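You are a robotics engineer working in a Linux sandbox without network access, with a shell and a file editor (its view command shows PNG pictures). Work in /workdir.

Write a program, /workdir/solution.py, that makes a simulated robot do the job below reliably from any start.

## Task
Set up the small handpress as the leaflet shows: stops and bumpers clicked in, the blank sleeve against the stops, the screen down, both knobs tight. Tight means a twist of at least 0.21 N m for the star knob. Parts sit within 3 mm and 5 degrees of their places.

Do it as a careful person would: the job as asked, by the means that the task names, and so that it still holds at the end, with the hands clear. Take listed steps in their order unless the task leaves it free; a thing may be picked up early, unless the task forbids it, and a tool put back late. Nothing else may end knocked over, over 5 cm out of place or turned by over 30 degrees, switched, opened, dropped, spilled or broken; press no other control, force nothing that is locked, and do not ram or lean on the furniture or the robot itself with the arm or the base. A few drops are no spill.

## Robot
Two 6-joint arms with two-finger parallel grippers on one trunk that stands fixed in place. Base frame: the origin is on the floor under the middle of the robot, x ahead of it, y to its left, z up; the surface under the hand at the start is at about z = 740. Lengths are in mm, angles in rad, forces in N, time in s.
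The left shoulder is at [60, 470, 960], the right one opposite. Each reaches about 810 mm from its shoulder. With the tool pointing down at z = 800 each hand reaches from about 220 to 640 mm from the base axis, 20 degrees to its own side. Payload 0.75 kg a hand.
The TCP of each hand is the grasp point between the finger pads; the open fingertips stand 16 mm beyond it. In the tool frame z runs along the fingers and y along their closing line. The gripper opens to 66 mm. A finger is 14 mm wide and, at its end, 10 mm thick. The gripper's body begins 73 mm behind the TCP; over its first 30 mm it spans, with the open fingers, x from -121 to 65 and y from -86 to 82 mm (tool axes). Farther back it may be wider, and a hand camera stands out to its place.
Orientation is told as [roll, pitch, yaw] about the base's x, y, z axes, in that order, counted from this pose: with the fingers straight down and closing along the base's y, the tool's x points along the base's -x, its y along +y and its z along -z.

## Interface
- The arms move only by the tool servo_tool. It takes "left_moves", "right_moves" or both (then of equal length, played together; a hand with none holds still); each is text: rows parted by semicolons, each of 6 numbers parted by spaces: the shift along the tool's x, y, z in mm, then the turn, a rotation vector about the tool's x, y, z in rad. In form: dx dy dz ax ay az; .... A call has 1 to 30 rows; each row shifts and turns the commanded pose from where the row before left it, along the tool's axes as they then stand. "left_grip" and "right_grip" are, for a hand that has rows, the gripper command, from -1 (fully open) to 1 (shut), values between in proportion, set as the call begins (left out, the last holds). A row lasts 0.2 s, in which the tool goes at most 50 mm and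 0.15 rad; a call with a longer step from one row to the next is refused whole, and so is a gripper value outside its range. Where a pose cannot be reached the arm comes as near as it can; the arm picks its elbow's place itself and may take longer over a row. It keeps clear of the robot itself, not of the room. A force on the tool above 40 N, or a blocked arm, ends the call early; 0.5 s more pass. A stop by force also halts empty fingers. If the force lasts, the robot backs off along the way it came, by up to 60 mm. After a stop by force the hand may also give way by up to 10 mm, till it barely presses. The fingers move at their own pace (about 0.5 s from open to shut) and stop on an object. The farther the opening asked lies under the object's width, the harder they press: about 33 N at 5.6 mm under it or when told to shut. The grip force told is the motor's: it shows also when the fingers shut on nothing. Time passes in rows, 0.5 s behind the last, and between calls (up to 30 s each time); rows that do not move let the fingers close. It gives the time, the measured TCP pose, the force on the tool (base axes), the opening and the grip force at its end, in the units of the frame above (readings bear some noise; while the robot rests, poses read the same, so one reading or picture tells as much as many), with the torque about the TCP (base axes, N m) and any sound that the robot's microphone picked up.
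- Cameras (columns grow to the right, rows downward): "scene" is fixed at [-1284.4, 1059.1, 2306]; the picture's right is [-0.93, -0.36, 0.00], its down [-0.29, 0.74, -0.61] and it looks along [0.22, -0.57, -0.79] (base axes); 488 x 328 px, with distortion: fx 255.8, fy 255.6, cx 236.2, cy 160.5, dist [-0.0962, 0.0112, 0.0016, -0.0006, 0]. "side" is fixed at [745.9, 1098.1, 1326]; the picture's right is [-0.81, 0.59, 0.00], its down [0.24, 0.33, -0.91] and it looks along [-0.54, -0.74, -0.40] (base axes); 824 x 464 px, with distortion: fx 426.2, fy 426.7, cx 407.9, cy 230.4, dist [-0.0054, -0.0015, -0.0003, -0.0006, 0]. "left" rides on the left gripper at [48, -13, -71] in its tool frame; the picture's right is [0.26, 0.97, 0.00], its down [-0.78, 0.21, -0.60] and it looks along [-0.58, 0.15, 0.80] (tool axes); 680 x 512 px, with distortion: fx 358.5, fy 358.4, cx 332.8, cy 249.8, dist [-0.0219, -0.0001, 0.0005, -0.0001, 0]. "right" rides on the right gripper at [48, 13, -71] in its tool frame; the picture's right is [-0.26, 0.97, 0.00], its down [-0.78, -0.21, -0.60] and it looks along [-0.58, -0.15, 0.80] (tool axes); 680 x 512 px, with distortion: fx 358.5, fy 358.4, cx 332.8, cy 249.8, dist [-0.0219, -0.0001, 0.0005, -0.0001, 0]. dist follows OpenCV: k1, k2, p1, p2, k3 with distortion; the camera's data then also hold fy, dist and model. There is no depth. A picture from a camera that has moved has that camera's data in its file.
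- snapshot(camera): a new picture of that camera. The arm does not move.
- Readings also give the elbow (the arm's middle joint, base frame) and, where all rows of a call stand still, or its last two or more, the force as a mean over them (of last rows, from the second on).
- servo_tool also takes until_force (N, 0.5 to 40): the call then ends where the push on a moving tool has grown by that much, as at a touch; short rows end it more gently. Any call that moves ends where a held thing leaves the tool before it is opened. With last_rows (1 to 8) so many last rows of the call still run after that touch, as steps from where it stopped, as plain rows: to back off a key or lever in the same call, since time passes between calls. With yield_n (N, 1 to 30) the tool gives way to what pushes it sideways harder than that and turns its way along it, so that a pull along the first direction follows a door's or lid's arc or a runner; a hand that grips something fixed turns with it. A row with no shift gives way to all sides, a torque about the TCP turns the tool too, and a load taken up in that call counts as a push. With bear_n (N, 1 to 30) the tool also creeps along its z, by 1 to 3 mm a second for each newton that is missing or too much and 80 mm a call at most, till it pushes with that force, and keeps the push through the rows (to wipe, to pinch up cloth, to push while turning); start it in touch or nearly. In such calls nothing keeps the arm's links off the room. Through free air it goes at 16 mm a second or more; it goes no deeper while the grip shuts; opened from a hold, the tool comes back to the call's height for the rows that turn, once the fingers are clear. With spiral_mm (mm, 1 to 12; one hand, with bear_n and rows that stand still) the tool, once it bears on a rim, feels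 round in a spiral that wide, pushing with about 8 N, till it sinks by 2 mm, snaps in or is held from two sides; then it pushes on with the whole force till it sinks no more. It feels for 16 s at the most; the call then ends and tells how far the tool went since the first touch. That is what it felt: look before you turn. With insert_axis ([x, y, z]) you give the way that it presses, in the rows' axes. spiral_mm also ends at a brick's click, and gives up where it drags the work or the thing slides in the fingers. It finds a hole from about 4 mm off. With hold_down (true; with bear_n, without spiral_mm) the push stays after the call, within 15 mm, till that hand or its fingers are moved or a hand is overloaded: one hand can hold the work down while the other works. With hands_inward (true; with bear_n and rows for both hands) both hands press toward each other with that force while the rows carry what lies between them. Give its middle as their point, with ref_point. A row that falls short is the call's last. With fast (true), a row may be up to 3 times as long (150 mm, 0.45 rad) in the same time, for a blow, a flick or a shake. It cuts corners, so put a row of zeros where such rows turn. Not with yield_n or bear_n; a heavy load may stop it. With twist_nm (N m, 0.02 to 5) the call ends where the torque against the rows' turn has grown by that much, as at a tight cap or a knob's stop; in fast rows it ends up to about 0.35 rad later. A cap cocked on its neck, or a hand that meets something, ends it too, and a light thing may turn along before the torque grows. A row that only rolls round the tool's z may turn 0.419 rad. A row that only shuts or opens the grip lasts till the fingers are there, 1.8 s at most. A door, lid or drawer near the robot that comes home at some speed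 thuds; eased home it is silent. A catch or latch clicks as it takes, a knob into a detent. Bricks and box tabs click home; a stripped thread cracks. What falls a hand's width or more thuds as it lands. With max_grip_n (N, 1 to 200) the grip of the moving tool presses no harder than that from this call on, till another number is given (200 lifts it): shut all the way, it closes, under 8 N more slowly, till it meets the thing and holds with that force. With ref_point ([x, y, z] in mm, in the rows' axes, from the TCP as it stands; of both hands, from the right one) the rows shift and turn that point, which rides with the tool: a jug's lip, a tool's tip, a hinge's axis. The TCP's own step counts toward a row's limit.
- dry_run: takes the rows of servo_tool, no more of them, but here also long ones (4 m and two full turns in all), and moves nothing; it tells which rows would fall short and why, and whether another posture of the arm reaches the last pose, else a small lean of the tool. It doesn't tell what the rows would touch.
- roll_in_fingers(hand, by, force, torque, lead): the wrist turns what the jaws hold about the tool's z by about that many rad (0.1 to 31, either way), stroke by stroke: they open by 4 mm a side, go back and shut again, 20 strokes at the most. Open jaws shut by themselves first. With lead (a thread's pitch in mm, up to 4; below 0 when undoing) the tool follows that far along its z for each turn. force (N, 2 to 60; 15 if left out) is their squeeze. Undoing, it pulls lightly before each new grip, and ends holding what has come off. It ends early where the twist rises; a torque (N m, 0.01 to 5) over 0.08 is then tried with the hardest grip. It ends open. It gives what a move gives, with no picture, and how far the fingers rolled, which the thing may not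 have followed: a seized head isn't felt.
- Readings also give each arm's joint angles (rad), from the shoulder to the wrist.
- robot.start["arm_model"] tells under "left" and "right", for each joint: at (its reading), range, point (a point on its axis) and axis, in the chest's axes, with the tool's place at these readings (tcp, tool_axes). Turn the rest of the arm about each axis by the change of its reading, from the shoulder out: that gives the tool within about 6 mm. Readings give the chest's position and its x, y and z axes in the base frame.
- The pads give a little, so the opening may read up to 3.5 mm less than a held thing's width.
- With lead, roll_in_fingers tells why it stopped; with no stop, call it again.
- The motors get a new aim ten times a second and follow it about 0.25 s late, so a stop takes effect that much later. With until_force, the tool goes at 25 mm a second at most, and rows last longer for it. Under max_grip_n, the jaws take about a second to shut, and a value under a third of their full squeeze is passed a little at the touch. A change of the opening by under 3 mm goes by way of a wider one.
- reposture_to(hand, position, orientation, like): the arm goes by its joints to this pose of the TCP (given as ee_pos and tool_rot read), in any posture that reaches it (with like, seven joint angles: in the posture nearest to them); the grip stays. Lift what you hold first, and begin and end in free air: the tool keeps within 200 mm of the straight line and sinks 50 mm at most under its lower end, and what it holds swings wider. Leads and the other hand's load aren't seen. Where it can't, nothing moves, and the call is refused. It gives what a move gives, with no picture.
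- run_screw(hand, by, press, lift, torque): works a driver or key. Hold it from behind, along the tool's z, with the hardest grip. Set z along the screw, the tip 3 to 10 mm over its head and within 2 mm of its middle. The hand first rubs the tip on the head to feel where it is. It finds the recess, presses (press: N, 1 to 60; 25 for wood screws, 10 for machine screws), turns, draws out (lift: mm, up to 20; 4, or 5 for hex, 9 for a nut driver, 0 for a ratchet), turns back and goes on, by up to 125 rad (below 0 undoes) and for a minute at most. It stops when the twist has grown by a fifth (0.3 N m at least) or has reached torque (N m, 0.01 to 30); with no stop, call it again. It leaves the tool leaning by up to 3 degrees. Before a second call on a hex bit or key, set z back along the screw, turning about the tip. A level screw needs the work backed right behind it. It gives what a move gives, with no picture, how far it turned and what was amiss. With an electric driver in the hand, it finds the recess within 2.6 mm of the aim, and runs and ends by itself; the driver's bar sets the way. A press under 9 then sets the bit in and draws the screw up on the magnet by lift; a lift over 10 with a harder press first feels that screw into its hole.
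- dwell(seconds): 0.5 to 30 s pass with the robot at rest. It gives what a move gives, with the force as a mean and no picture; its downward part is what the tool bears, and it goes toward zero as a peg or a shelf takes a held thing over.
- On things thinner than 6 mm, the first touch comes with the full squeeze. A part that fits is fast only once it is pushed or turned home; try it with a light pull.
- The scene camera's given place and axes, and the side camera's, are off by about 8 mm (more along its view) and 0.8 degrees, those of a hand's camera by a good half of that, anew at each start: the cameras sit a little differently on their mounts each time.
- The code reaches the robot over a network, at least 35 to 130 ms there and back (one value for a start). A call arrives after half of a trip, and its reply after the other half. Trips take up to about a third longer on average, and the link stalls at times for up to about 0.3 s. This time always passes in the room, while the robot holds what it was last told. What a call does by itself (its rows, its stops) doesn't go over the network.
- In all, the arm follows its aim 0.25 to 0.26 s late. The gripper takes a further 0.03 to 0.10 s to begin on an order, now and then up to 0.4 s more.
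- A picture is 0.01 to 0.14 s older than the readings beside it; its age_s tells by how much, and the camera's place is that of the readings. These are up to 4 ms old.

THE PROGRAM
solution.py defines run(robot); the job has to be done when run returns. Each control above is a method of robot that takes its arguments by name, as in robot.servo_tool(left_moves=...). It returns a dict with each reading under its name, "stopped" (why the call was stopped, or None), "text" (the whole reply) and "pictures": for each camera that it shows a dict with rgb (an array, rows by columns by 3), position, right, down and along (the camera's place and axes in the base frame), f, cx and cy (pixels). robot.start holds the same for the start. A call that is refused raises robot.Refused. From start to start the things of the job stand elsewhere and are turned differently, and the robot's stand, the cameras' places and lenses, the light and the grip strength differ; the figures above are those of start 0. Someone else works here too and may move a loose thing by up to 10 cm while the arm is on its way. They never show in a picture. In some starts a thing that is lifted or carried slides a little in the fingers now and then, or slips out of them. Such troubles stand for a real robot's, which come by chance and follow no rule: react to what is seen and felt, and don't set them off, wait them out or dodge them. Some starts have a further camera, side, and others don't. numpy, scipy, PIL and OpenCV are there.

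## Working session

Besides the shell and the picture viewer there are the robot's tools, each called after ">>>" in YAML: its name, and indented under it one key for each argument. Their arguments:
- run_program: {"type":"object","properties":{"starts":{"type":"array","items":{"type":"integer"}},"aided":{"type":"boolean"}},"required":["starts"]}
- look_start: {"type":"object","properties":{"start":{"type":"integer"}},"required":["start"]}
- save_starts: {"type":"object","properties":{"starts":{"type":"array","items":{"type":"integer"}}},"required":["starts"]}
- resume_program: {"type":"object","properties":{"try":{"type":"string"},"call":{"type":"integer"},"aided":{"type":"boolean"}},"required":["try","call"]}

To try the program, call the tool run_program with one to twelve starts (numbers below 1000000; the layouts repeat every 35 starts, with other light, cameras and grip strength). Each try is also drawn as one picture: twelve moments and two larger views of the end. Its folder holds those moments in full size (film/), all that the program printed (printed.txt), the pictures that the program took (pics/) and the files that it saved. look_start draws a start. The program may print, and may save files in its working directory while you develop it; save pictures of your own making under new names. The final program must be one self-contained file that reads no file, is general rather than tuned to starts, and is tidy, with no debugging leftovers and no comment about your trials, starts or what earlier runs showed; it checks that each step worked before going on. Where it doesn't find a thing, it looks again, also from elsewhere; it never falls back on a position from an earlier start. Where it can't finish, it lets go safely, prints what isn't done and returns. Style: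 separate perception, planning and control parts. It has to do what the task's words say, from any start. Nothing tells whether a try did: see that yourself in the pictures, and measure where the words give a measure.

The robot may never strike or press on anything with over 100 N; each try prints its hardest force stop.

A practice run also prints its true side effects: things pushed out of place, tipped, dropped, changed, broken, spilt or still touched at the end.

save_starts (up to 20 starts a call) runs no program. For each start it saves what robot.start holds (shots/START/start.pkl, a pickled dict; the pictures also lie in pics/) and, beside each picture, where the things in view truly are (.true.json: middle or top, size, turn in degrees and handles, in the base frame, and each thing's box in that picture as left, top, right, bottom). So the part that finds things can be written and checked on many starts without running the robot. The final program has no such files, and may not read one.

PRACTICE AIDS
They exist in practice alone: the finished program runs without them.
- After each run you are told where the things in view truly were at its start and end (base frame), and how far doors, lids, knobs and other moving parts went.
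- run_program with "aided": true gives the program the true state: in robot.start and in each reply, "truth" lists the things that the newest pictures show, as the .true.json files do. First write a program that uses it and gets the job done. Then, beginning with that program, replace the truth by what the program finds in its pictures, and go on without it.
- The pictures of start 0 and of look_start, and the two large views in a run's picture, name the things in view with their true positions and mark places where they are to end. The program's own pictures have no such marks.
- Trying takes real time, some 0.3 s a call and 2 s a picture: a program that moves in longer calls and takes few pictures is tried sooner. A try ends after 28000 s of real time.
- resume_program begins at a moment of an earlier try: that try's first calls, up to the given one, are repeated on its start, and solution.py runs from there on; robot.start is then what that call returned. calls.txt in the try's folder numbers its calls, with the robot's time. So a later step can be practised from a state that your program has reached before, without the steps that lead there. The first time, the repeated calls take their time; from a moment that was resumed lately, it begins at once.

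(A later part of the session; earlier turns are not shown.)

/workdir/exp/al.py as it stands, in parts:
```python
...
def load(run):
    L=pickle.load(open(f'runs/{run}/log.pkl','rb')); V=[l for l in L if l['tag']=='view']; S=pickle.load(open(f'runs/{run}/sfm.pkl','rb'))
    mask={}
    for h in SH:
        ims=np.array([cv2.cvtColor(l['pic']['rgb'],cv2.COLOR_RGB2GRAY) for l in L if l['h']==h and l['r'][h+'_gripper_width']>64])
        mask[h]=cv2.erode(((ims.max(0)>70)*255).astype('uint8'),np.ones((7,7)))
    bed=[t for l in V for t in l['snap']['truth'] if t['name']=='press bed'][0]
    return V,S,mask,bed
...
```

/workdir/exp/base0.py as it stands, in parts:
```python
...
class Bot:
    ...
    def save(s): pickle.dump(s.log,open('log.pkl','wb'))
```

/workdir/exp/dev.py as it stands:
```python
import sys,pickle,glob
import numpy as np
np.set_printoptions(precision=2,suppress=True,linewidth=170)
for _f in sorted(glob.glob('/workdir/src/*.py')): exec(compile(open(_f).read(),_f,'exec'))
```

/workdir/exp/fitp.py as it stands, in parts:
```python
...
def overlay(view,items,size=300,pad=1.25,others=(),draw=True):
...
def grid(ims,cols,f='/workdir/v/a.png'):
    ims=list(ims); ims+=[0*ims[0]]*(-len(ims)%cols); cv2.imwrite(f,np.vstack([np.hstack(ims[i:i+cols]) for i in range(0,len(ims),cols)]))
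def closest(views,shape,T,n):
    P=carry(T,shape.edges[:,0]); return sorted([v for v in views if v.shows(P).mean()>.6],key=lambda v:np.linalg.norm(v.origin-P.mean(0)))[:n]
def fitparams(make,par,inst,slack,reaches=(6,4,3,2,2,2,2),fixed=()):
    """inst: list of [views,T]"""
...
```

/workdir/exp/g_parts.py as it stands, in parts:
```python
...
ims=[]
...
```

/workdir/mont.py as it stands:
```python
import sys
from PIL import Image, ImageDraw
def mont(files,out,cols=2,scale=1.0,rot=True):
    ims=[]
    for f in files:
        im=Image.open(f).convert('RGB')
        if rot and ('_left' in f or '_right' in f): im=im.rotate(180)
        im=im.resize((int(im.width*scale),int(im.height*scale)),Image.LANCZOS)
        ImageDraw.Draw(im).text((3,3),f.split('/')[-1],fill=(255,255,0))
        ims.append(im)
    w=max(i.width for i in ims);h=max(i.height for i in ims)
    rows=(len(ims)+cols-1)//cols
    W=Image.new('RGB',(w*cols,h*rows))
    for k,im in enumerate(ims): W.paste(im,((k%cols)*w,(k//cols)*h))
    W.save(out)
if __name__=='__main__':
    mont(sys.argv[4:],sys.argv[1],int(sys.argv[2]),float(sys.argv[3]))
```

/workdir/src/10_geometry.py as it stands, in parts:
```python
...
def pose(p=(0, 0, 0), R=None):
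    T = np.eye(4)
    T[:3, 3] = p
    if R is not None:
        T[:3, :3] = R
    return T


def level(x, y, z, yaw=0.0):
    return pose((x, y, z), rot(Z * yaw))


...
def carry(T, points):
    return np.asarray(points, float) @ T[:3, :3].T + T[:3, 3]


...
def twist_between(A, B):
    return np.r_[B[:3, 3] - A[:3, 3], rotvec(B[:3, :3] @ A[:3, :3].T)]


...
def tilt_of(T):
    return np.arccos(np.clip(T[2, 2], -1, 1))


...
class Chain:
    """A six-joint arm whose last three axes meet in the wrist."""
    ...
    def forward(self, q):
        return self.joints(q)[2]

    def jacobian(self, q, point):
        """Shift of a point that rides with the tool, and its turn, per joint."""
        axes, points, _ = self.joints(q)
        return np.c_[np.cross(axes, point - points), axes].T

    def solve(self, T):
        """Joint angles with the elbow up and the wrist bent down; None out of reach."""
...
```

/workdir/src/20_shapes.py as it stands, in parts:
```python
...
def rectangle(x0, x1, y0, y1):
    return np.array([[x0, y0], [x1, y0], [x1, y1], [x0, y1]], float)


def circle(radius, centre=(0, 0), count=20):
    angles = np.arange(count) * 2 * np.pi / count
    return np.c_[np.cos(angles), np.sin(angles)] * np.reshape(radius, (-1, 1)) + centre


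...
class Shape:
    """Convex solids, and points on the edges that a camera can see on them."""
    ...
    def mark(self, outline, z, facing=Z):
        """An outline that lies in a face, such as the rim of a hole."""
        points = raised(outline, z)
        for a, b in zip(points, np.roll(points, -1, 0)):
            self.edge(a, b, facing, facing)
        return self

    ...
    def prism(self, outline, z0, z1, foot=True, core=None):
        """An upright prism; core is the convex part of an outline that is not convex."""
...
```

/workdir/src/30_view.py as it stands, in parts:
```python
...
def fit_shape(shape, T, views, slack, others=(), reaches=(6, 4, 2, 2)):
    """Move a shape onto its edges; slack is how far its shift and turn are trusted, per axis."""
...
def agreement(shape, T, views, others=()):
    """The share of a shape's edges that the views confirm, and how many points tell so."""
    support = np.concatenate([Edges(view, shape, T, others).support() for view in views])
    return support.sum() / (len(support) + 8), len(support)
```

View /workdir/v/a.png

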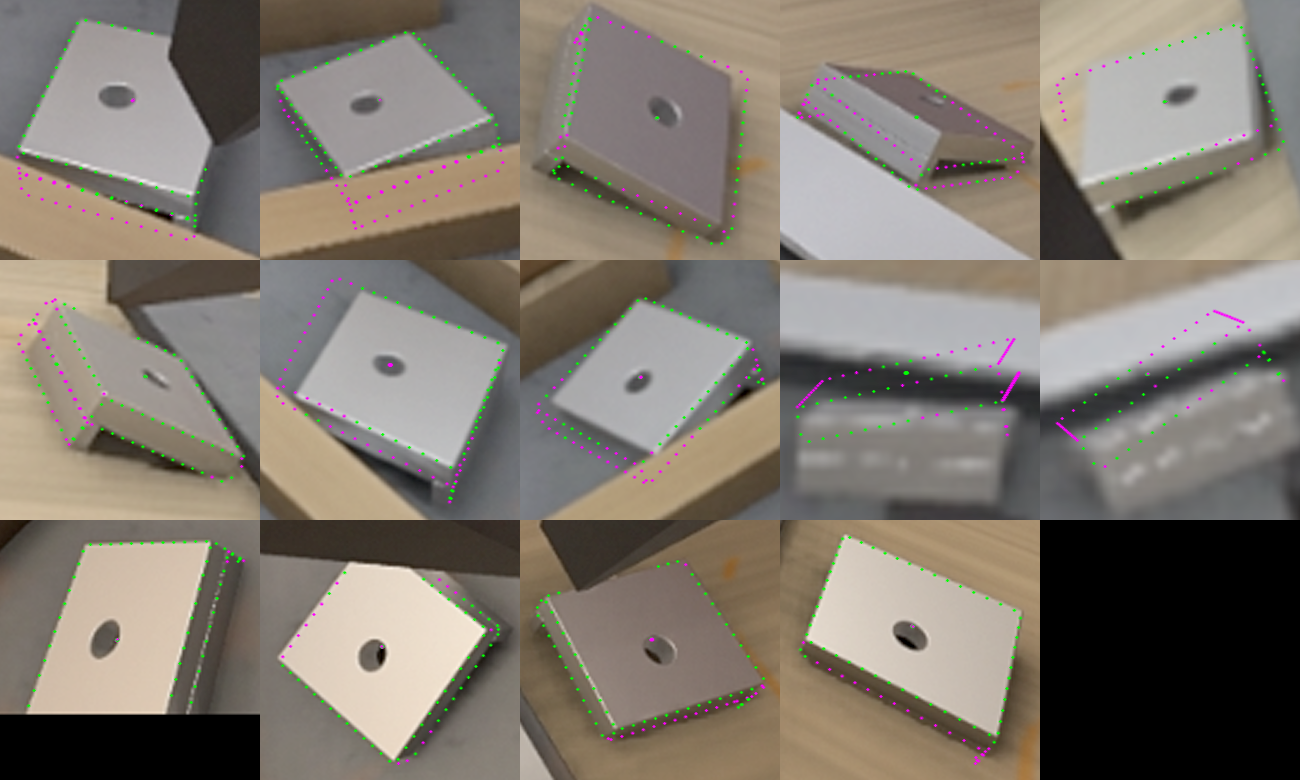

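```bash
cd /workdir; cat > exp/g_jaw.py <<'EOF'
exec(open('/workdir/exp/g_parts.py').read().split("if __name__")[0])
def jaw(a,b,t,h,w,hx,hr):
    s=Shape(3.03).prism(rectangle(-a,a,-b,b),-t,0).prism(rectangle(a-w,a,-b,b),-h,-t).mark(circle(hr,(hx,0),12),0)
    return s
par=dict(a=18.,b=21.,t=8.,h=16.,w=4.,hx=-2.,hr=3.6)
I=[]
for views,truth,W in D:
    for t in truth:
        if t['name']=='clamp jaw' and t['tilt']==14:
            best=None
            for k in (1,):
              for sw in (0,):
                T=W@pose(t['centre'],rot(Z*(t['yaw']+90*k)*DEG)@rot(-Y*14*DEG))@pose((0,0,8)); vs=closest(views,jaw(**par),T,6)
                if len(vs)<2: continue
                T1=fit_shape(jaw(**par),T,vs,[4,4,4,.02,.02,.05],reaches=(8,6,4,2)); a=agreement(jaw(**par),T1,vs)[0]
                if best is None or a>best[0]: best=(a,k,vs,T1,twist_between(T,T1))
            if best: print(t['centre'],best[:2],best[4]); I.append([best[2],best[3]])
sh=fitparams(jaw,par,I,[3,3,3,.01,.01,.03],reaches=(5,4,3,3,2,2,2))
print([(round(T[2,3],1),round(tilt_of(T)/DEG,1)) for v,T in I])
for v,T in I:
    for k in (0,1): ims.append(overlay(v[k],[(sh,T)],260,1.15))
grid(ims,5)
EOF
python3 exp/g_jaw.py; python3 mont.py v/b.png 3 0.6 runs/004_start0/pics/0{03,05,08,10,12,14,17,19,21}_left.png
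```

```text
[540.0, -375.0, 752.0] (np.float64(0.6337532001885623), 1) [ 0.23  0.37  0.47 -0.01 -0.01 -0.  ]
[506.0, -544.0, 744.0] (np.float64(0.4597413164378001), 1) [ 0.35 -0.23  0.36  0.01 -0.    0.  ]
[650.0, -236.0, 744.0] (np.float64(0.6119765042463352), 1) [-0.52 -0.36  0.39 -0.   -0.    0.01]
[598.0, -401.0, 752.0] (np.float64(0.645501987007105), 1) [-0.37 -0.1   0.44 -0.01 -0.02  0.01]
[488.0, -351.0, 752.0] (np.float64(0.6919991772894466), 1) [-1.58 -0.39  5.72  0.01  0.01 -0.02]
[415.0, -262.0, 752.0] (np.float64(0.6110114340041377), 1) [ 0.02  0.11  0.19 -0.01 -0.    0.01]
[488.0, -476.0, 744.0] (np.float64(0.532232165859592), 1) [ 0.52  0.28  0.78  0.02 -0.    0.01]
{'a': 18.36, 'b': 20.87, 't': 7.54, 'h': 15.64, 'w': 3.66, 'hx': -3.22, 'hr': 3.2} agree [np.float64(0.7), np.float64(0.51), np.float64(0.64), np.float64(0.7), np.float64(0.76), np.float64(0.7), np.float64(0.55)]
[(np.float64(757.8), np.float64(14.0)), (np.float64(750.1), np.float64(15.4)), (np.float64(754.2), np.float64(13.6)), (np.float64(762.3), np.float64(14.7)), (np.float64(763.8), np.float64(15.0)), (np.float64(759.2), np.float64(14.0)), (np.float64(751.9), np.float64(12.4))]
```

View /workdir/v/a.png

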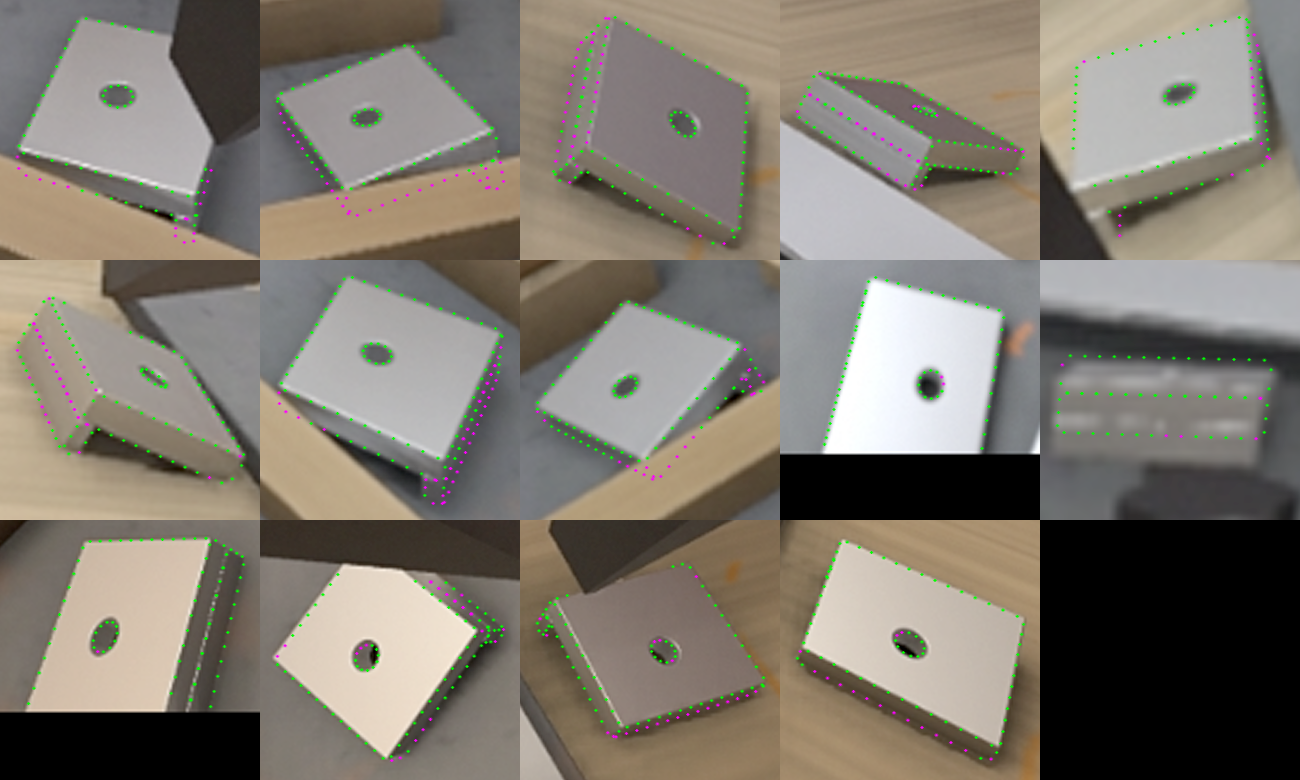

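View /workdir/v/b.png

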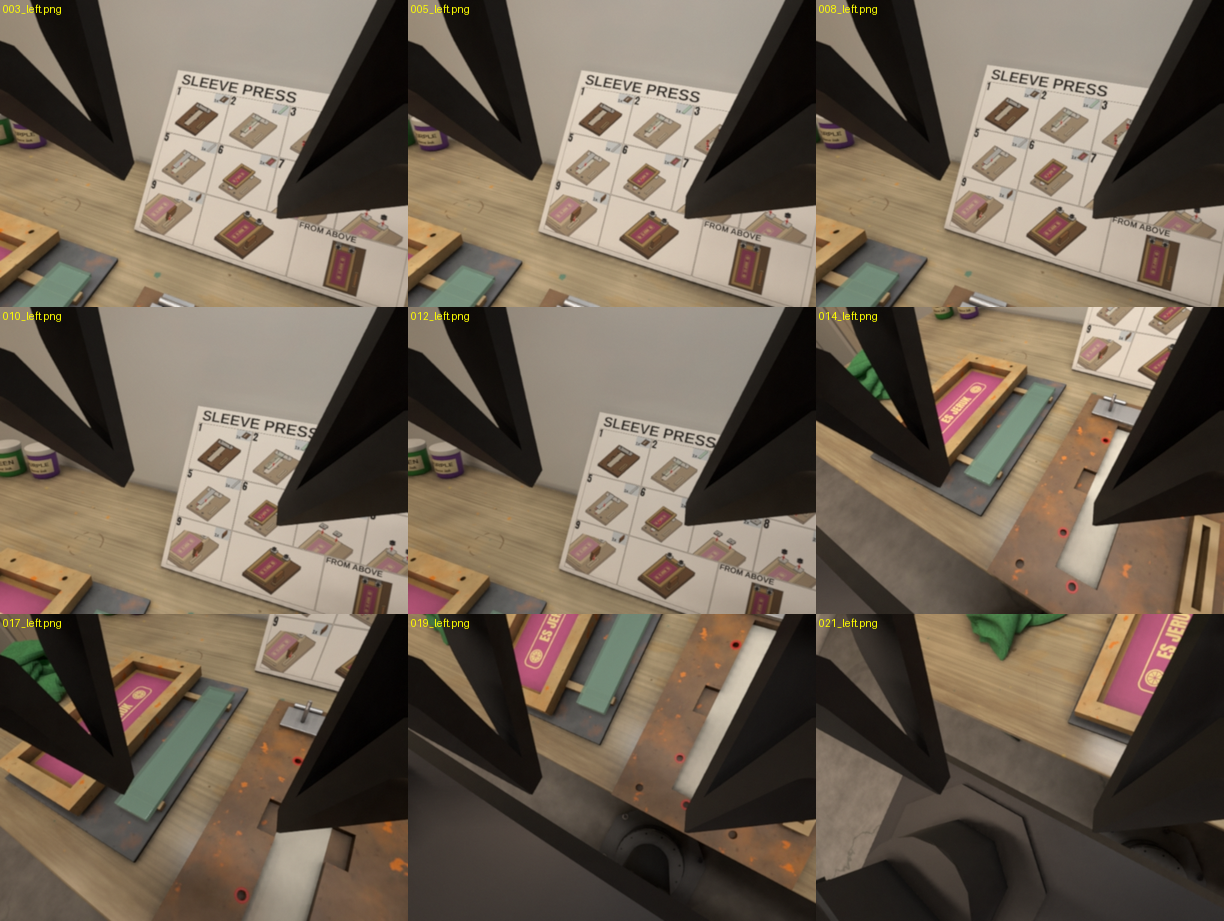

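```bash
cd /workdir; ls runs/005_start1/pics/*.png; python3 mont.py v/b.png 4 0.45 $(ls runs/005_start1/pics/*.png | sed -n 5,20p)
```

```text
runs/005_start1/pics/000_left.png
runs/005_start1/pics/000_right.png
runs/005_start1/pics/000_scene.png
runs/005_start1/pics/000_side.png
runs/005_start1/pics/099_left.png
runs/005_start1/pics/101_left.png
runs/005_start1/pics/104_left.png
runs/005_start1/pics/106_left.png
runs/005_start1/pics/111_right.png
runs/005_start1/pics/113_right.png
runs/005_start1/pics/115_right.png
runs/005_start1/pics/117_right.png
runs/005_start1/pics/120_right.png
runs/005_start1/pics/121_side.png
runs/005_start1/pics/122_right.png
```

View /workdir/v/b.png

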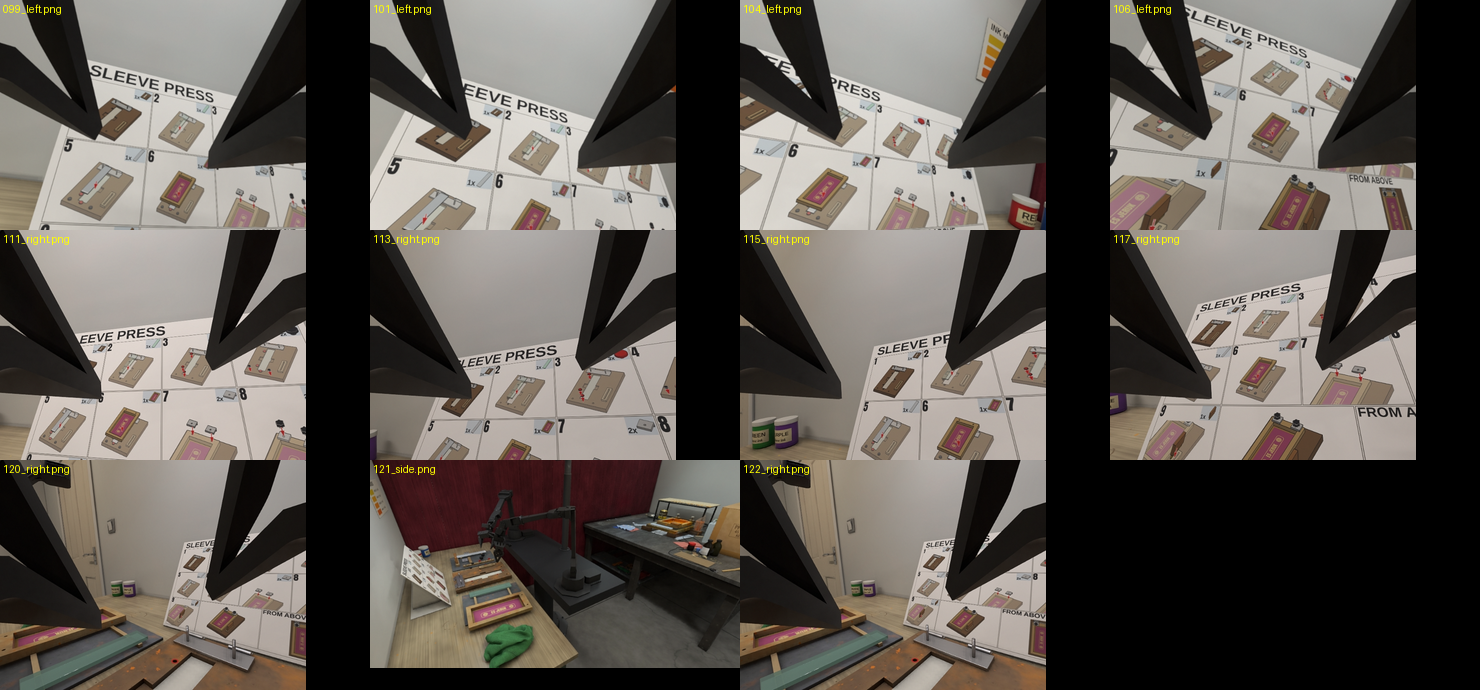

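```bash
cd /workdir; python3 - <<'EOF'
from PIL import Image
a=Image.open('runs/005_start1/pics/106_left.png').rotate(180).crop((0,200,680,512)).resize((1360,624),Image.LANCZOS)
b=Image.open('runs/005_start1/pics/111_right.png').rotate(180).crop((40,230,680,512)).resize((1360,600),Image.LANCZOS)
W=Image.new('RGB',(1360,1224));W.paste(a,(0,0));W.paste(b,(0,624));W.save('v/b.png')
EOF
```

```text
(no output)
```

View /workdir/v/b.png

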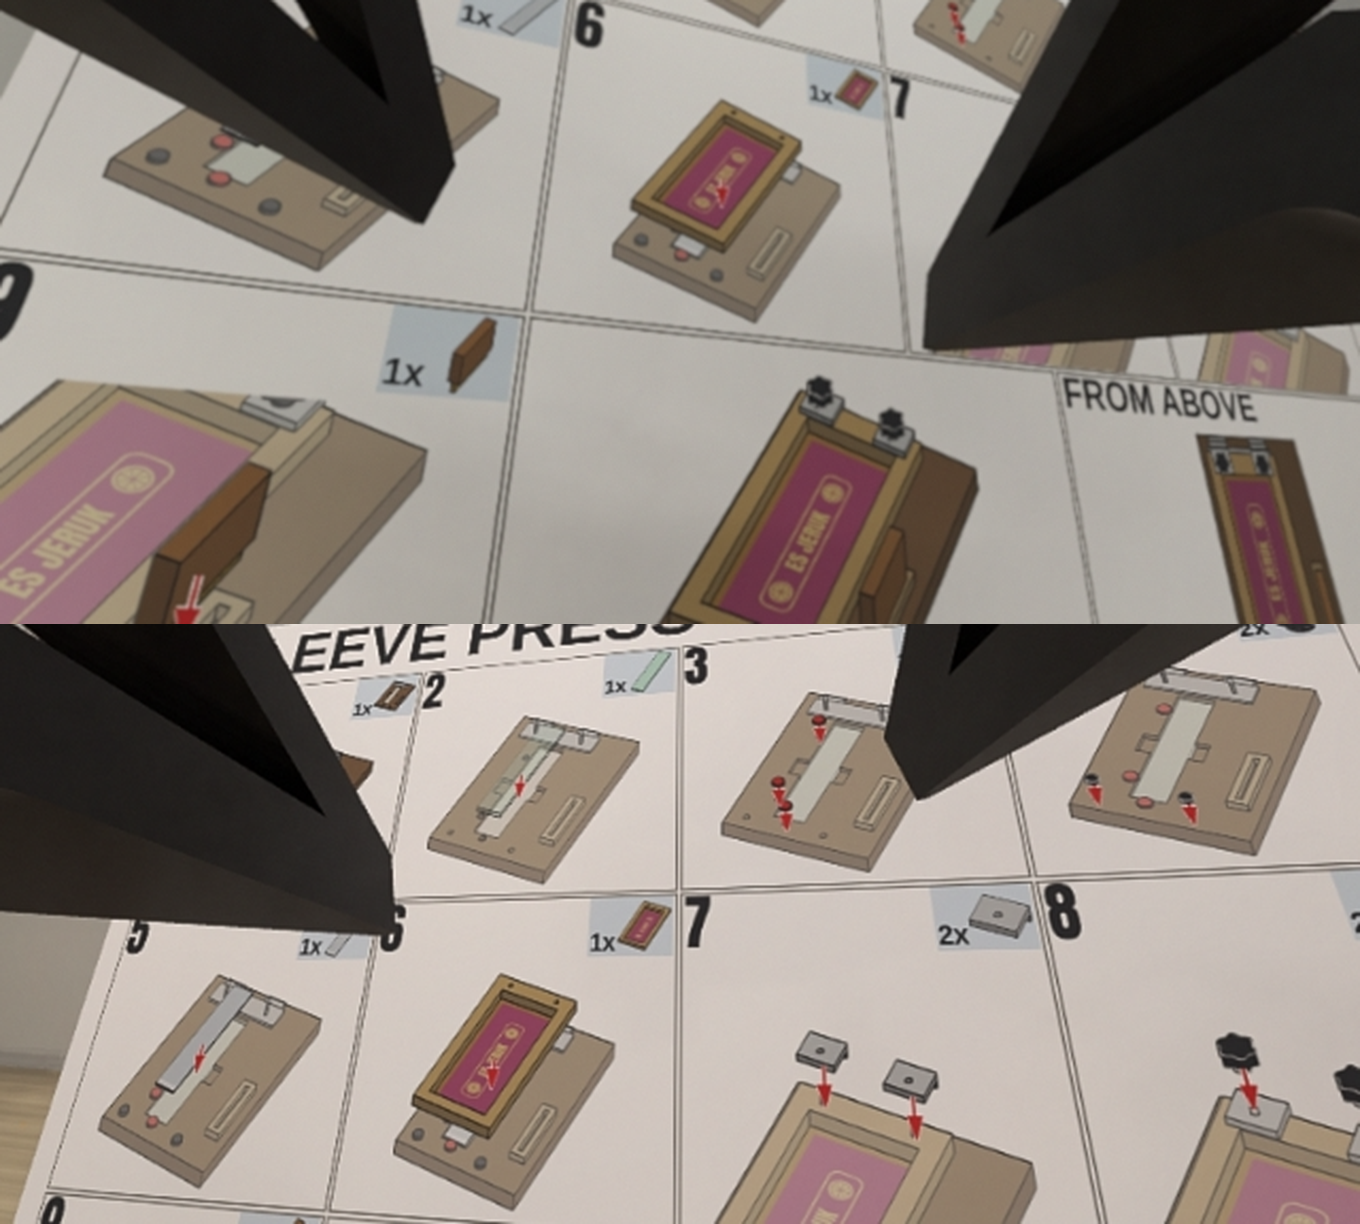

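View /workdir/v/ortho_006_start12.png

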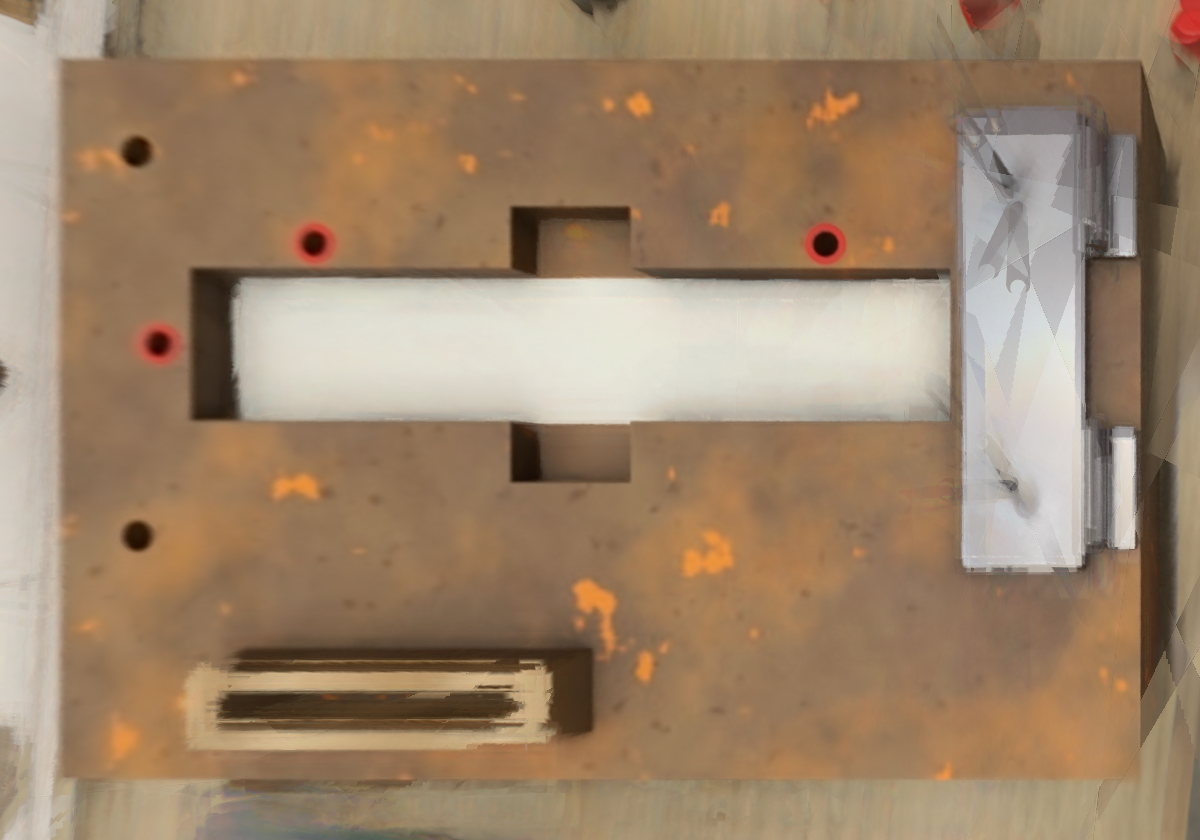

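```bash
cd /workdir; cat > exp/lay.py <<'EOF'
exec(open('/workdir/exp/dev.py').read())
import json
def things(s):
    d={}
    for f in glob.glob(f'/workdir/shots/{s}/pics/*.true.json'):
        for t in json.load(open(f))['things']: d[(t['name'],tuple(t['centre']))]=t
    return list(d.values())
if __name__=='__main__':
  for s in range(35):
    th=things(s); g=lambda n:[t for t in th if t['name']==n]
    b=g('press bed')[0]; T=level(*b['centre'][:2],770,(b['yaw']+90)*DEG)
    r=lambda p:'%d/%d'%tuple(np.hypot(*(carry(T,p)[:2]-[60,k*470])) for k in (1,-1))
    sc=g('sleeve screen')[0]; bo=g('screen board')
    print(s,b['centre'][:2],int(b['yaw']+90),'studs',r([139,73,0]),r([139,-23,0]),'far',r([75,58,0]),'mid',r([-10,25,0]),'slot',r([-60,-90,0]),'scr',[int(x) for x in sc['centre'][:2]],int(sc['yaw']),'pl',[[int(x) for x in t['centre'][:2]] for t in g('glass platen')],'sl',[[int(x) for x in t['centre'][:2]]+[int(t['yaw'])] for t in g('blank sleeve')],'sq',[[int(x) for x in t['centre'][:2]]+[int(t['yaw'])] for t in g('small squeegee')])
EOF
python3 exp/lay.py | tr -d '[],'
```

```text
0 435.0 9.0 0 studs 644/754 706/687 far 604/700 mid 568/622 slot 634/500 scr 475 363 -88 pl 479 224 sl 462 -418 0 sq 587 -306 -90
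1 472.0 -50.0 0 studs 709/739 773/679 far 671/682 mid 637/599 slot 704/482 scr 468 363 86 pl 461 158 sl 475 -467 -1 sq 601 -357 -91
2 522.0 100.0 0 studs 670/880 718/812 far 621/826 mid 568/747 slot 610/626 scr 500 472 -85 pl 511 333 sl 503 -318 -2 sq 631 -210 -92
3 472.0 -50.0 0 studs 709/739 773/679 far 671/682 mid 637/599 slot 704/482 scr 476 384 -91 pl 450 192 sl 474 -487 0 sq 599 -375 -90
4 472.0 -100.0 0 studs 742/707 809/651 far 706/648 mid 677/563 slot 748/449 scr 449 332 89 pl 458 134 sl 462 -507 0 sq 587 -395 -90
5 472.0 0.0 0 studs 679/773 739/709 far 637/718 mid 599/637 slot 661/517 scr 497 380 -114 pl 441 213 sl 462 -407 0 sq 587 -295 -90
6 472.0 0.0 0 studs 679/773 739/709 far 637/718 mid 599/637 slot 661/517 scr 450 360 -83 pl 467 222 sl 462 -407 0 sq 587 -295 -90
7 472.0 -50.0 0 studs 709/739 773/679 far 671/682 mid 637/599 slot 704/482 scr 485 306 -93 pl 477 167 sl 478 -465 2 sq 599 -349 -88
8 522.0 -50.0 0 studs 749/777 809/720 far 708/718 mid 670/634 slot 730/520 scr 545 324 -94 pl 535 185 sl 514 -463 1 sq 637 -348 -89
9 522.0 0.0 0 studs 720/809 777/749 far 676/753 mid 634/670 slot 689/553 scr 525 390 83 pl 494 210 sl 501 -412 0 sq 625 -300 -90
10 472.0 50.0 0 studs 651/809 707/742 far 606/755 mid 563/677 slot 619/555 scr 443 434 81 pl 469 275 sl 462 -357 0 sq 587 -245 -90
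11 472.0 0.0 0 studs 679/773 739/709 far 637/718 mid 599/637 slot 661/517 scr 467 370 -95 pl 456 231 sl 450 -434 -7 sq 588 -339 -97
12 520.0 -28.0 186 studs 671/484 584/552 far 686/543 mid 703/631 slot 649/741 scr 514 349 76 pl 514 180 sl 526 -478 -4 sq 658 -375 -94
13 472.0 0.0 0 studs 679/773 739/709 far 637/718 mid 599/637 slot 661/517 scr 456 365 -85 pl 468 226 sl 445 -414 0 sq 569 -302 -90
14 472.0 0.0 0 studs 679/773 739/709 far 637/718 mid 599/637 slot 661/517 scr 481 355 -98 pl 462 217 sl 462 -407 0 sq 587 -295 -90
15 522.0 -50.0 0 studs 749/777 809/720 far 708/718 mid 670/634 slot 730/520 scr 472 352 -78 pl 509 152 sl 512 -457 0 sq 637 -345 -90
16 472.0 0.0 0 studs 679/773 739/709 far 637/718 mid 599/637 slot 661/517 scr 496 389 93 pl 444 203 sl 462 -407 0 sq 587 -295 -90
17 472.0 -100.0 0 studs 742/707 809/651 far 706/648 mid 677/563 slot 748/449 scr 455 272 -79 pl 480 135 sl 462 -507 0 sq 587 -395 -90
18 545.0 3.0 180 studs 641/528 562/604 far 666/583 mid 697/667 slot 662/783 scr 565 368 -86 pl 576 229 sl 562 -407 0 sq 687 -295 -90
19 472.0 50.0 0 studs 651/809 707/742 far 606/755 mid 563/677 slot 619/555 scr 468 417 -87 pl 476 278 sl 462 -357 0 sq 587 -245 -90
20 472.0 0.0 0 studs 679/773 739/709 far 637/718 mid 599/637 slot 661/517 scr 507 376 98 pl 471 242 sl 462 -407 0 sq 587 -295 -90
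21 522.0 0.0 0 studs 720/809 777/749 far 676/753 mid 634/670 slot 689/553 scr 499 383 79 pl 525 213 sl 512 -407 0 sq 637 -295 -90
22 472.0 -50.0 0 studs 709/739 773/679 far 671/682 mid 637/599 slot 704/482 scr 483 311 -92 pl 478 172 sl 480 -464 2 sq 602 -348 -88
23 472.0 100.0 0 studs 625/846 676/776 far 578/794 mid 529/718 slot 579/595 scr 449 469 -94 pl 440 330 sl 479 -310 1 sq 603 -197 -89
24 522.0 -50.0 0 studs 749/777 809/720 far 708/718 mid 670/634 slot 730/520 scr 535 322 -83 pl 507 150 sl 517 -460 1 sq 639 -345 -89
25 472.0 0.0 0 studs 679/773 739/709 far 637/718 mid 599/637 slot 661/517 scr 485 404 -94 pl 467 216 sl 462 -407 0 sq 587 -295 -90
26 472.0 0.0 0 studs 679/773 739/709 far 637/718 mid 599/637 slot 661/517 scr 478 381 -86 pl 488 242 sl 440 -431 -4 sq 573 -329 -94
27 472.0 0.0 0 studs 679/773 739/709 far 637/718 mid 599/637 slot 661/517 scr 452 363 -94 pl 442 225 sl 453 -417 2 sq 574 -301 -88
28 472.0 0.0 0 studs 679/773 739/709 far 637/718 mid 599/637 slot 661/517 scr 465 372 -86 pl 474 233 sl 462 -407 0 sq 587 -295 -90
29 472.0 50.0 0 studs 651/809 707/742 far 606/755 mid 563/677 slot 619/555 scr 478 428 -88 pl 482 289 sl 468 -392 2 sq 589 -276 -88
30 472.0 50.0 0 studs 651/809 707/742 far 606/755 mid 563/677 slot 619/555 scr 453 426 -86 pl 464 288 sl 482 -356 0 sq 607 -243 -90
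31 472.0 50.0 0 studs 651/809 707/742 far 606/755 mid 563/677 slot 619/555 scr 462 402 -90 pl 462 263 sl 469 -374 -3 sq 600 -268 -93
32 472.0 -100.0 0 studs 742/707 809/651 far 706/648 mid 677/563 slot 748/449 scr 457 269 -83 pl 473 131 sl 462 -507 0 sq 587 -395 -90
33 472.0 -50.0 0 studs 709/739 773/679 far 671/682 mid 637/599 slot 704/482 scr 507 316 79 pl 479 156 sl 467 -461 1 sq 591 -347 -89
34 472.0 0.0 0 studs 679/773 739/709 far 637/718 mid 599/637 slot 661/517 scr 491 353 -93 pl 482 214 sl 462 -407 0 sq 587 -295 -90
```

```bash
cd /workdir; cat exp/e1.py; cat > exp/stiff.py <<'EOF'
exec(open('/workdir/exp/dev.py').read())
for run in ['006_start1','006_start12','006_start21']:
  L=pickle.load(open(f'runs/{run}/log.pkl','rb')); st=pickle.load(open('shots/%s/start.pkl'%run.split('start')[1],'rb'))
  for h in HANDS:
    ch=Chain(st['arm_model'][h],np.array(st['chest position'])); E=[];Tq=[];Q=[]
    for l in L:
        if l['h']!=h or l['tag']!='view': continue
        r=l['r']; q=np.array(r[h+'_joint angles'])[ch.JOINTS]; qc=ch.solve(pose(*l['cmd']))
        J=ch.jacobian(q,ch.forward(q)[:3,3]); J[:3]/=1000
        E.append(qc-q);Tq.append(J.T@np.r_[r[h+'_wrist_force'],r[h+'_ft_torque']]);Q.append(q)
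    E=np.array(E);Tq=np.array(Tq)
    print(run,h)
    for j in range(6):
        k,c=np.polyfit(E[:,j],Tq[:,j],1); print('  j',j,'k %.1f c %.2f  resid %.3f'%(k,c,np.std(Tq[:,j]-k*E[:,j]-c)),'e',np.round(np.sort(E[:,j])*1000).astype(int))
EOF
python3 exp/stiff.py
```

```text
def run(robot):
    b=Bot(robot); t0=time.time()
    b.go('right',[350,-350,1000],toolR(0,0))
    h='left'
    b.go(h,[450,60,880],toolR(-40,25))
    print(b.r['text'])
    for ax in range(3):
        for d in [1]*8+[-1]*12+[4,-4,4,-4,0,0]:
            p=b.cmd[h][0].copy(); p[ax]+=d
            r=b.go(h,p); pm,Rm=b.pose(h); qc=ik(h,*b.cmd[h])
            print(ax,d,'err',pm-p,'dq',(q6(r,h)-qc)*1000,'F',r[h+'_wrist_force'],r[h+'_ft_torque'],r['t'])
    print('real',time.time()-t0)
    for sec in (0.5,2,5):
        r=robot.dwell(seconds=sec); print(r[h+'_ee_pos'],r[h+'_wrist_force'])
    print(r['text']); print(list(r))
    # leaflet close-ups
    b.go(h,[500,80,1000],toolR(-25,30))
    for p,R in (([660,80,960],toolR(-20,50)),([680,70,960],toolR(-25,60)),([650,0,950],toolR(-32,60)),([660,50,900],toolR(-25,55))):
        if ik(h,np.array(p),R) is None: print('no',p); continue
        b.go(h,p,R); b.snap(h)
    b.go(h,[400,200,1000],toolR(-20,20))
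    h='right'
    b.go(h,[500,-120,1000],toolR(25,30))
    for p,R in (([660,-80,960],toolR(20,50)),([680,-70,960],toolR(25,60)),([650,0,950],toolR(32,60)),([660,-50,900],toolR(25,55))):
        if ik(h,np.array(p),R) is None: print('no',p); continue
        b.go(h,p,R); b.snap(h)
    b.go(h,[400,-120,950],toolR(50,45)); b.snap(h);b.snap('side')if 0 else robot.snapshot(camera='side')
    print(list(robot.snapshot(camera=h)))
    print('real',time.time()-t0)
    b.save()
006_start1 left
  j 0 k -15.8 c -0.02  resid 0.399 e [-11  -9  -3  -2  -1  -1  -1  -1  -1   0   0   0   0   0   1   5]
  j 1 k 2.5 c 0.27  resid 0.347 e [-25 -20 -19 -15 -14 -11  -8  -2   3   5   8   9  10  10  11  12]
  j 2 k -140.1 c -0.67  resid 0.851 e [-17 -17 -13 -12 -11 -10  -9  -7  -7  -5  -3  -2   2   3   6   6]
  j 3 k 1.7 c -0.00  resid 0.109 e [-17 -17 -16 -12  -9   1   2   2   6   6   7  11  12  16  17  17]
  j 4 k 44.8 c -0.13  resid 0.923 e [-5 -2  0  2  2  2  2  4  4  5  6  6  9 12 12 15]
  j 5 k -0.8 c -0.01  resid 0.023 e [-19 -12  -4  -3  -1  -1  -1   0   1   6   7   7  11  14  20  22]
006_start1 right
  j 0 k 15.1 c 0.07  resid 0.260 e [-9 -4 -4 -3 -3 -3 -2 -1  0  0  2  4  4  5  6  6]
  j 1 k -16.2 c 0.15  resid 0.332 e [-31 -26 -21 -10 -10  -8  -5  -1   2   2   2   3   5   7   9  10]
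  j 2 k -45.4 c 0.71  resid 0.887 e [-11 -10  -8  -7  -6  -6  -2  -1   1   3   3   4   9   9  11  22]
  j 3 k 3.5 c 0.00  resid 0.108 e [-16  -9  -7  -4  -2   0   3   4   4   5   6   6  10  11  12  21]
  j 4 k -43.4 c 0.29  resid 0.530 e [-15  -9  -7  -6  -5  -2  -2  -1   0   1   1   3   4   5   7  12]
  j 5 k -0.2 c 0.00  resid 0.025 e [-20 -10  -9  -8  -5  -5  -4  -3  -2  -1   2   4   4   8   8   9]
006_start12 left
  j 0 k 81.4 c -0.00  resid 0.327 e [-6 -4 -4 -4 -3 -3 -2 -2 -2 -2 -1  1  1  1  2  6]
  j 1 k -0.8 c 0.32  resid 0.341 e [-23 -21 -18 -17 -11 -11  -4  -2  -1   0   4   6   7   7  11  18]
  j 2 k -33.8 c 0.43  resid 1.192 e [-24 -13  -7  -7  -6  -6  -4   0   2   5   6   7   8   9   9  23]
  j 3 k 2.4 c -0.03  resid 0.107 e [-29 -15 -15 -12  -6  -4  -4  -3   0   0   1   2   2   6   6   9]
  j 4 k -16.2 c 0.32  resid 0.886 e [-11 -11  -9  -8  -7  -5  -4  -3  -2   1   1   1   4   7   8  12]
  j 5 k 2.0 c -0.01  resid 0.021 e [-12  -3  -2  -1   0   0   1   3   3   4   5   6  10  12  17  20]
006_start12 right
  j 0 k -25.7 c 0.13  resid 0.471 e [-4 -4 -3 -3 -2 -2 -1  1  1  2  3  4  5  6  6  6]
  j 1 k -14.9 c 0.25  resid 0.288 e [-33 -28 -24 -23 -22 -19 -15 -12  -3  -2   3   4   4   5   6  10]
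  j 2 k -29.1 c 0.41  resid 1.220 e [-23 -14 -10  -9  -4   3   4   6   6   7   8  12  14  18  19  39]
  j 3 k 1.2 c 0.00  resid 0.119 e [-22  -9  -7  -5  -1  -1   1   1   4   5   6   8   8   8  14  16]
  j 4 k -13.6 c 0.14  resid 1.043 e [-23 -14 -11 -10  -8  -7  -7  -6  -2  -1  -1   1   3   3   4  10]
  j 5 k 2.2 c -0.00  resid 0.035 e [-11 -10 -10  -8  -4  -1  -1   2   2   4   4   5   6   7   7  22]
006_start21 left
  j 0 k -0.8 c -0.12  resid 0.478 e [-4 -4 -3  0  0  0  1  2  2  3  3  3  4  5  5  6]
  j 1 k -0.5 c 0.20  resid 0.564 e [-38 -24 -23 -13  -9  -6  -3  -1   4   5   6   6   8   9  13  16]
  j 2 k -64.8 c 0.45  resid 1.136 e [-16 -11 -10 -10  -9  -5  -4  -4  -1  -1   3   3   5   9  20  27]
  j 3 k 0.8 c -0.07  resid 0.098 e [-12 -11  -9  -9  -8  -8  -7  -6  -3  -2  -2   1   1   2   6   6]
  j 4 k 19.3 c 0.28  resid 0.995 e [-19 -18  -6  -2  -2   0   0   2   2   3   3   4   5   5   5   7]
  j 5 k 0.2 c -0.00  resid 0.031 e [-9 -4 -4 -1  0  0  1  1  3  3  4  6  9  9 10 13]
006_start21 right
  j 0 k -54.4 c -0.19  resid 0.315 e [-5 -4 -4 -4 -4 -2 -2 -1 -1 -1 -1  0  1  1  2  2]
  j 1 k 23.3 c 0.46  resid 0.431 e [-25 -24 -23 -20 -19 -18 -14 -10  -4   1   1   2   6   7   9  15]
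  j 2 k -51.6 c 0.18  resid 1.688 e [-27  -9  -9  -6  -6  -6  -3  -1   1   6   8   8  12  12  15  19]
  j 3 k 1.1 c -0.00  resid 0.156 e [-8 -8 -6 -5 -4 -1  1  4  6  6  6  7  7  9  9 16]
  j 4 k -7.1 c 0.07  resid 1.287 e [-22 -10  -8  -8  -5  -2  -2  -2  -1   0   2   2   2   2   9  15]
  j 5 k 0.8 c -0.00  resid 0.027 e [-13  -9  -8  -7  -7  -6  -6  -4  -3  -2  -1   2   3   3   4  11]
```

```bash
cd /workdir; head -3 runs/005_start1/printed.txt | cut -c1-900; grep "err" runs/005_start1/printed.txt | tr -d '[],' | awk '{printf "%s %s |",$1,$2; for(i=4;i<=6;i++)printf " %.1f",$i; printf " |"; for(i=8;i<=13;i++)printf " %.0f",$i; printf " |"; for(i=15;i<=20;i++)printf " %s",$i; print ""}' | sed -n '1,78p' | awk 'NR%2==0 || (NR%26>20)'
```

```text
t: 3.4
left_ee_pos: [450.1, 57.3, 887.2]
left_tool_rot: [0.002, -0.443, -0.7]
0 1 | -1.8 -2.7 6.5 | 7 -10 -3 -5 7 6 | -0.2 -0.2 1.0 0.02 0.04 0.0
0 1 | -2.1 -0.9 3.6 | 5 -9 4 -4 4 4 | -3.0 3.0 0.3 -0.02 -0.06 -0.05
0 1 | -3.0 -0.7 2.8 | 6 -10 8 -4 1 5 | -3.6 3.3 -0.2 -0.06 -0.1 -0.02
0 1 | -2.5 -0.6 2.9 | 4 -7 4 -3 3 1 | -3.6 2.8 0.0 -0.05 -0.05 -0.04
0 -1 | 0.3 -0.1 2.7 | -1 -3 -4 -1 6 -4 | -1.9 2.0 0.2 0.0 0.0 0.0
0 -1 | 2.2 0.0 2.4 | -4 2 -12 1 9 -6 | -0.3 -0.5 0.9 -0.03 0.02 -0.01
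0 -1 | 1.6 1.3 -1.4 | -3 6 -7 2 9 -6 | 2.3 -2.0 0.2 0.08 0.12 -0.01
0 -1 | 2.1 0.8 -2.1 | -4 10 -11 3 10 -5 | 2.5 -3.3 0.0 0.05 0.12 0.04
0 -1 | 3.1 1.1 -3.4 | -6 14 -15 3 11 -8 | 3.2 -2.6 -0.5 0.06 0.12 0.01
0 -1 | 1.3 2.0 -7.8 | -3 17 -9 2 9 -5 | 4.3 -4.5 0.1 0.06 0.13 0.04
0 4 | -2.5 1.5 -7.0 | 3 8 4 -2 5 4 | -1.2 1.3 -2.0 -0.07 -0.08 -0.02
0 -4 | 0.4 0.9 -7.6 | -0 17 -7 0 7 -1 | 2.9 -4.5 -0.1 0.07 0.08 0.03
0 4 | -4.1 0.5 -7.5 | 6 8 8 -6 1 7 | 0.1 0.2 -1.3 -0.04 -0.1 -0.02
0 -4 | -0.3 0.6 -7.6 | -0 17 -7 -2 7 -3 | 4.0 -3.3 0.0 0.04 0.04 0.03
0 0 | -0.4 0.6 -7.5 | -0 17 -7 -2 7 -3 | 3.2 -3.9 -1.5 0.04 0.05 0.02
0 0 | -0.4 0.7 -7.5 | -0 17 -5 -2 7 -3 | 2.2 -3.6 -1.9 0.02 0.02 0.02
1 1 | -1.1 -0.8 -8.3 | 3 19 -10 -3 11 1 | 3.6 -4.1 -2.3 0.11 0.05 0.02
1 1 | -2.5 -1.1 -10.0 | 5 23 -9 -5 10 4 | 4.5 -5.8 -1.6 0.14 0.09 -0.04
1 1 | -1.4 -0.9 -8.8 | 5 21 -10 -4 11 3 | 4.5 -5.3 -0.8 0.09 -0.01 0.01
1 1 | -2.2 0.0 -9.4 | 4 19 -4 -4 10 3 | 4.2 -4.9 -0.9 0.12 0.05 -0.02
1 -1 | -2.5 2.1 -9.0 | 1 13 4 -2 4 -0 | 0.3 0.1 -1.3 0.0 -0.1 -0.02
1 -1 | -1.2 2.9 -6.9 | -2 9 5 -1 5 -4 | -1.0 0.7 -2.0 -0.08 -0.12 -0.02
1 -1 | 1.0 2.6 -2.6 | -4 4 1 1 6 -7 | -2.3 3.1 -1.4 -0.04 -0.06 0.0
1 -1 | 1.4 2.9 -0.6 | -5 -0 2 2 4 -6 | -2.8 2.8 -0.9 -0.13 -0.03 0.0
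1 -1 | 1.0 3.5 0.3 | -6 -5 6 4 2 -8 | -2.9 1.7 -0.9 -0.1 -0.05 0.04
1 -1 | 0.0 2.4 2.7 | -4 -10 8 1 2 -6 | -4.1 3.7 -0.1 -0.09 -0.06 0.02
1 4 | 0.0 -1.6 2.7 | 2 -0 -9 -2 9 -1 | -0.3 0.2 0.6 0.0 0.03 0.01
1 -4 | 0.6 1.9 2.8 | -4 -9 5 1 4 -5 | -3.7 3.9 0.2 -0.1 -0.03 0.03
1 4 | -0.4 -1.1 0.7 | 4 3 -7 -2 9 2 | 1.6 -2.7 0.9 0.11 0.09 0.02
1 -4 | -1.1 1.7 1.0 | -1 -7 8 -1 2 -1 | -2.4 3.3 -0.7 -0.13 -0.07 0.01
1 0 | -1.1 1.4 1.1 | -1 -7 8 -1 2 -1 | -2.8 3.9 -0.2 -0.12 -0.06 0.0
1 0 | -1.1 1.4 1.2 | -1 -7 6 -1 2 -1 | -2.0 3.2 -0.2 -0.13 -0.05 0.02
2 1 | -0.8 1.0 0.9 | -1 -4 3 -2 6 0 | -2.0 2.8 -0.4 -0.09 -0.05 0.03
2 1 | -0.9 1.0 -1.1 | -1 -1 5 -2 0 1 | -0.9 0.9 0.2 -0.09 -0.08 0.0
2 1 | -1.1 1.2 -2.7 | -1 2 5 -3 0 2 | -0.3 2.0 -1.1 -0.07 -0.05 -0.03
2 1 | -1.2 1.8 -4.8 | 1 4 7 -3 0 2 | -1.0 1.8 -1.4 -0.09 -0.13 0.0
2 -1 | -1.1 1.3 -2.0 | 1 2 3 -3 5 -0 | -1.8 2.8 -0.8 -0.02 0.02 0.03
2 -1 | -0.8 0.8 0.4 | -1 -1 -2 -2 8 -1 | -0.5 1.2 0.0 0.06 0.07 -0.02
2 -1 | 0.2 0.3 2.8 | 1 -4 -4 -2 9 -2 | 0.3 -0.4 1.3 0.1 0.09 0.04
2 -1 | 0.5 -0.1 4.8 | 1 -7 -6 -1 9 -3 | -0.4 0.0 0.7 0.06 0.1 0.03
2 -1 | 0.8 -0.9 6.5 | -1 -8 -7 -1 10 -3 | -0.2 0.7 0.6 0.08 0.12 0.02
2 -1 | 1.0 -0.9 6.8 | -1 -8 -9 0 14 -4 | -1.5 0.5 1.7 0.1 0.09 0.03
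2 4 | 0.9 -0.8 2.7 | -1 -3 -4 -1 4 -3 | -0.7 0.3 -0.3 -0.11 -0.1 -0.03
2 -4 | 0.4 -0.7 6.0 | -1 -7 -7 0 12 -4 | 1.2 -1.1 1.4 0.04 0.1 0.02
2 4 | 0.1 -0.3 1.7 | -1 -2 -2 -1 4 -3 | -0.4 1.5 -0.2 -0.1 -0.06 -0.03
2 -4 | 0.1 -0.3 5.7 | -1 -7 -7 0 14 -4 | -0.7 1.0 1.1 0.08 0.11 0.04
2 0 | 0.1 -0.3 5.6 | 1 -7 -7 0 14 -4 | -1.9 1.2 1.0 0.1 0.08 0.04
2 0 | 0.1 -0.4 5.5 | 1 -7 -7 0 14 -4 | -1.7 0.5 1.4 0.07 0.12 -0.01
```

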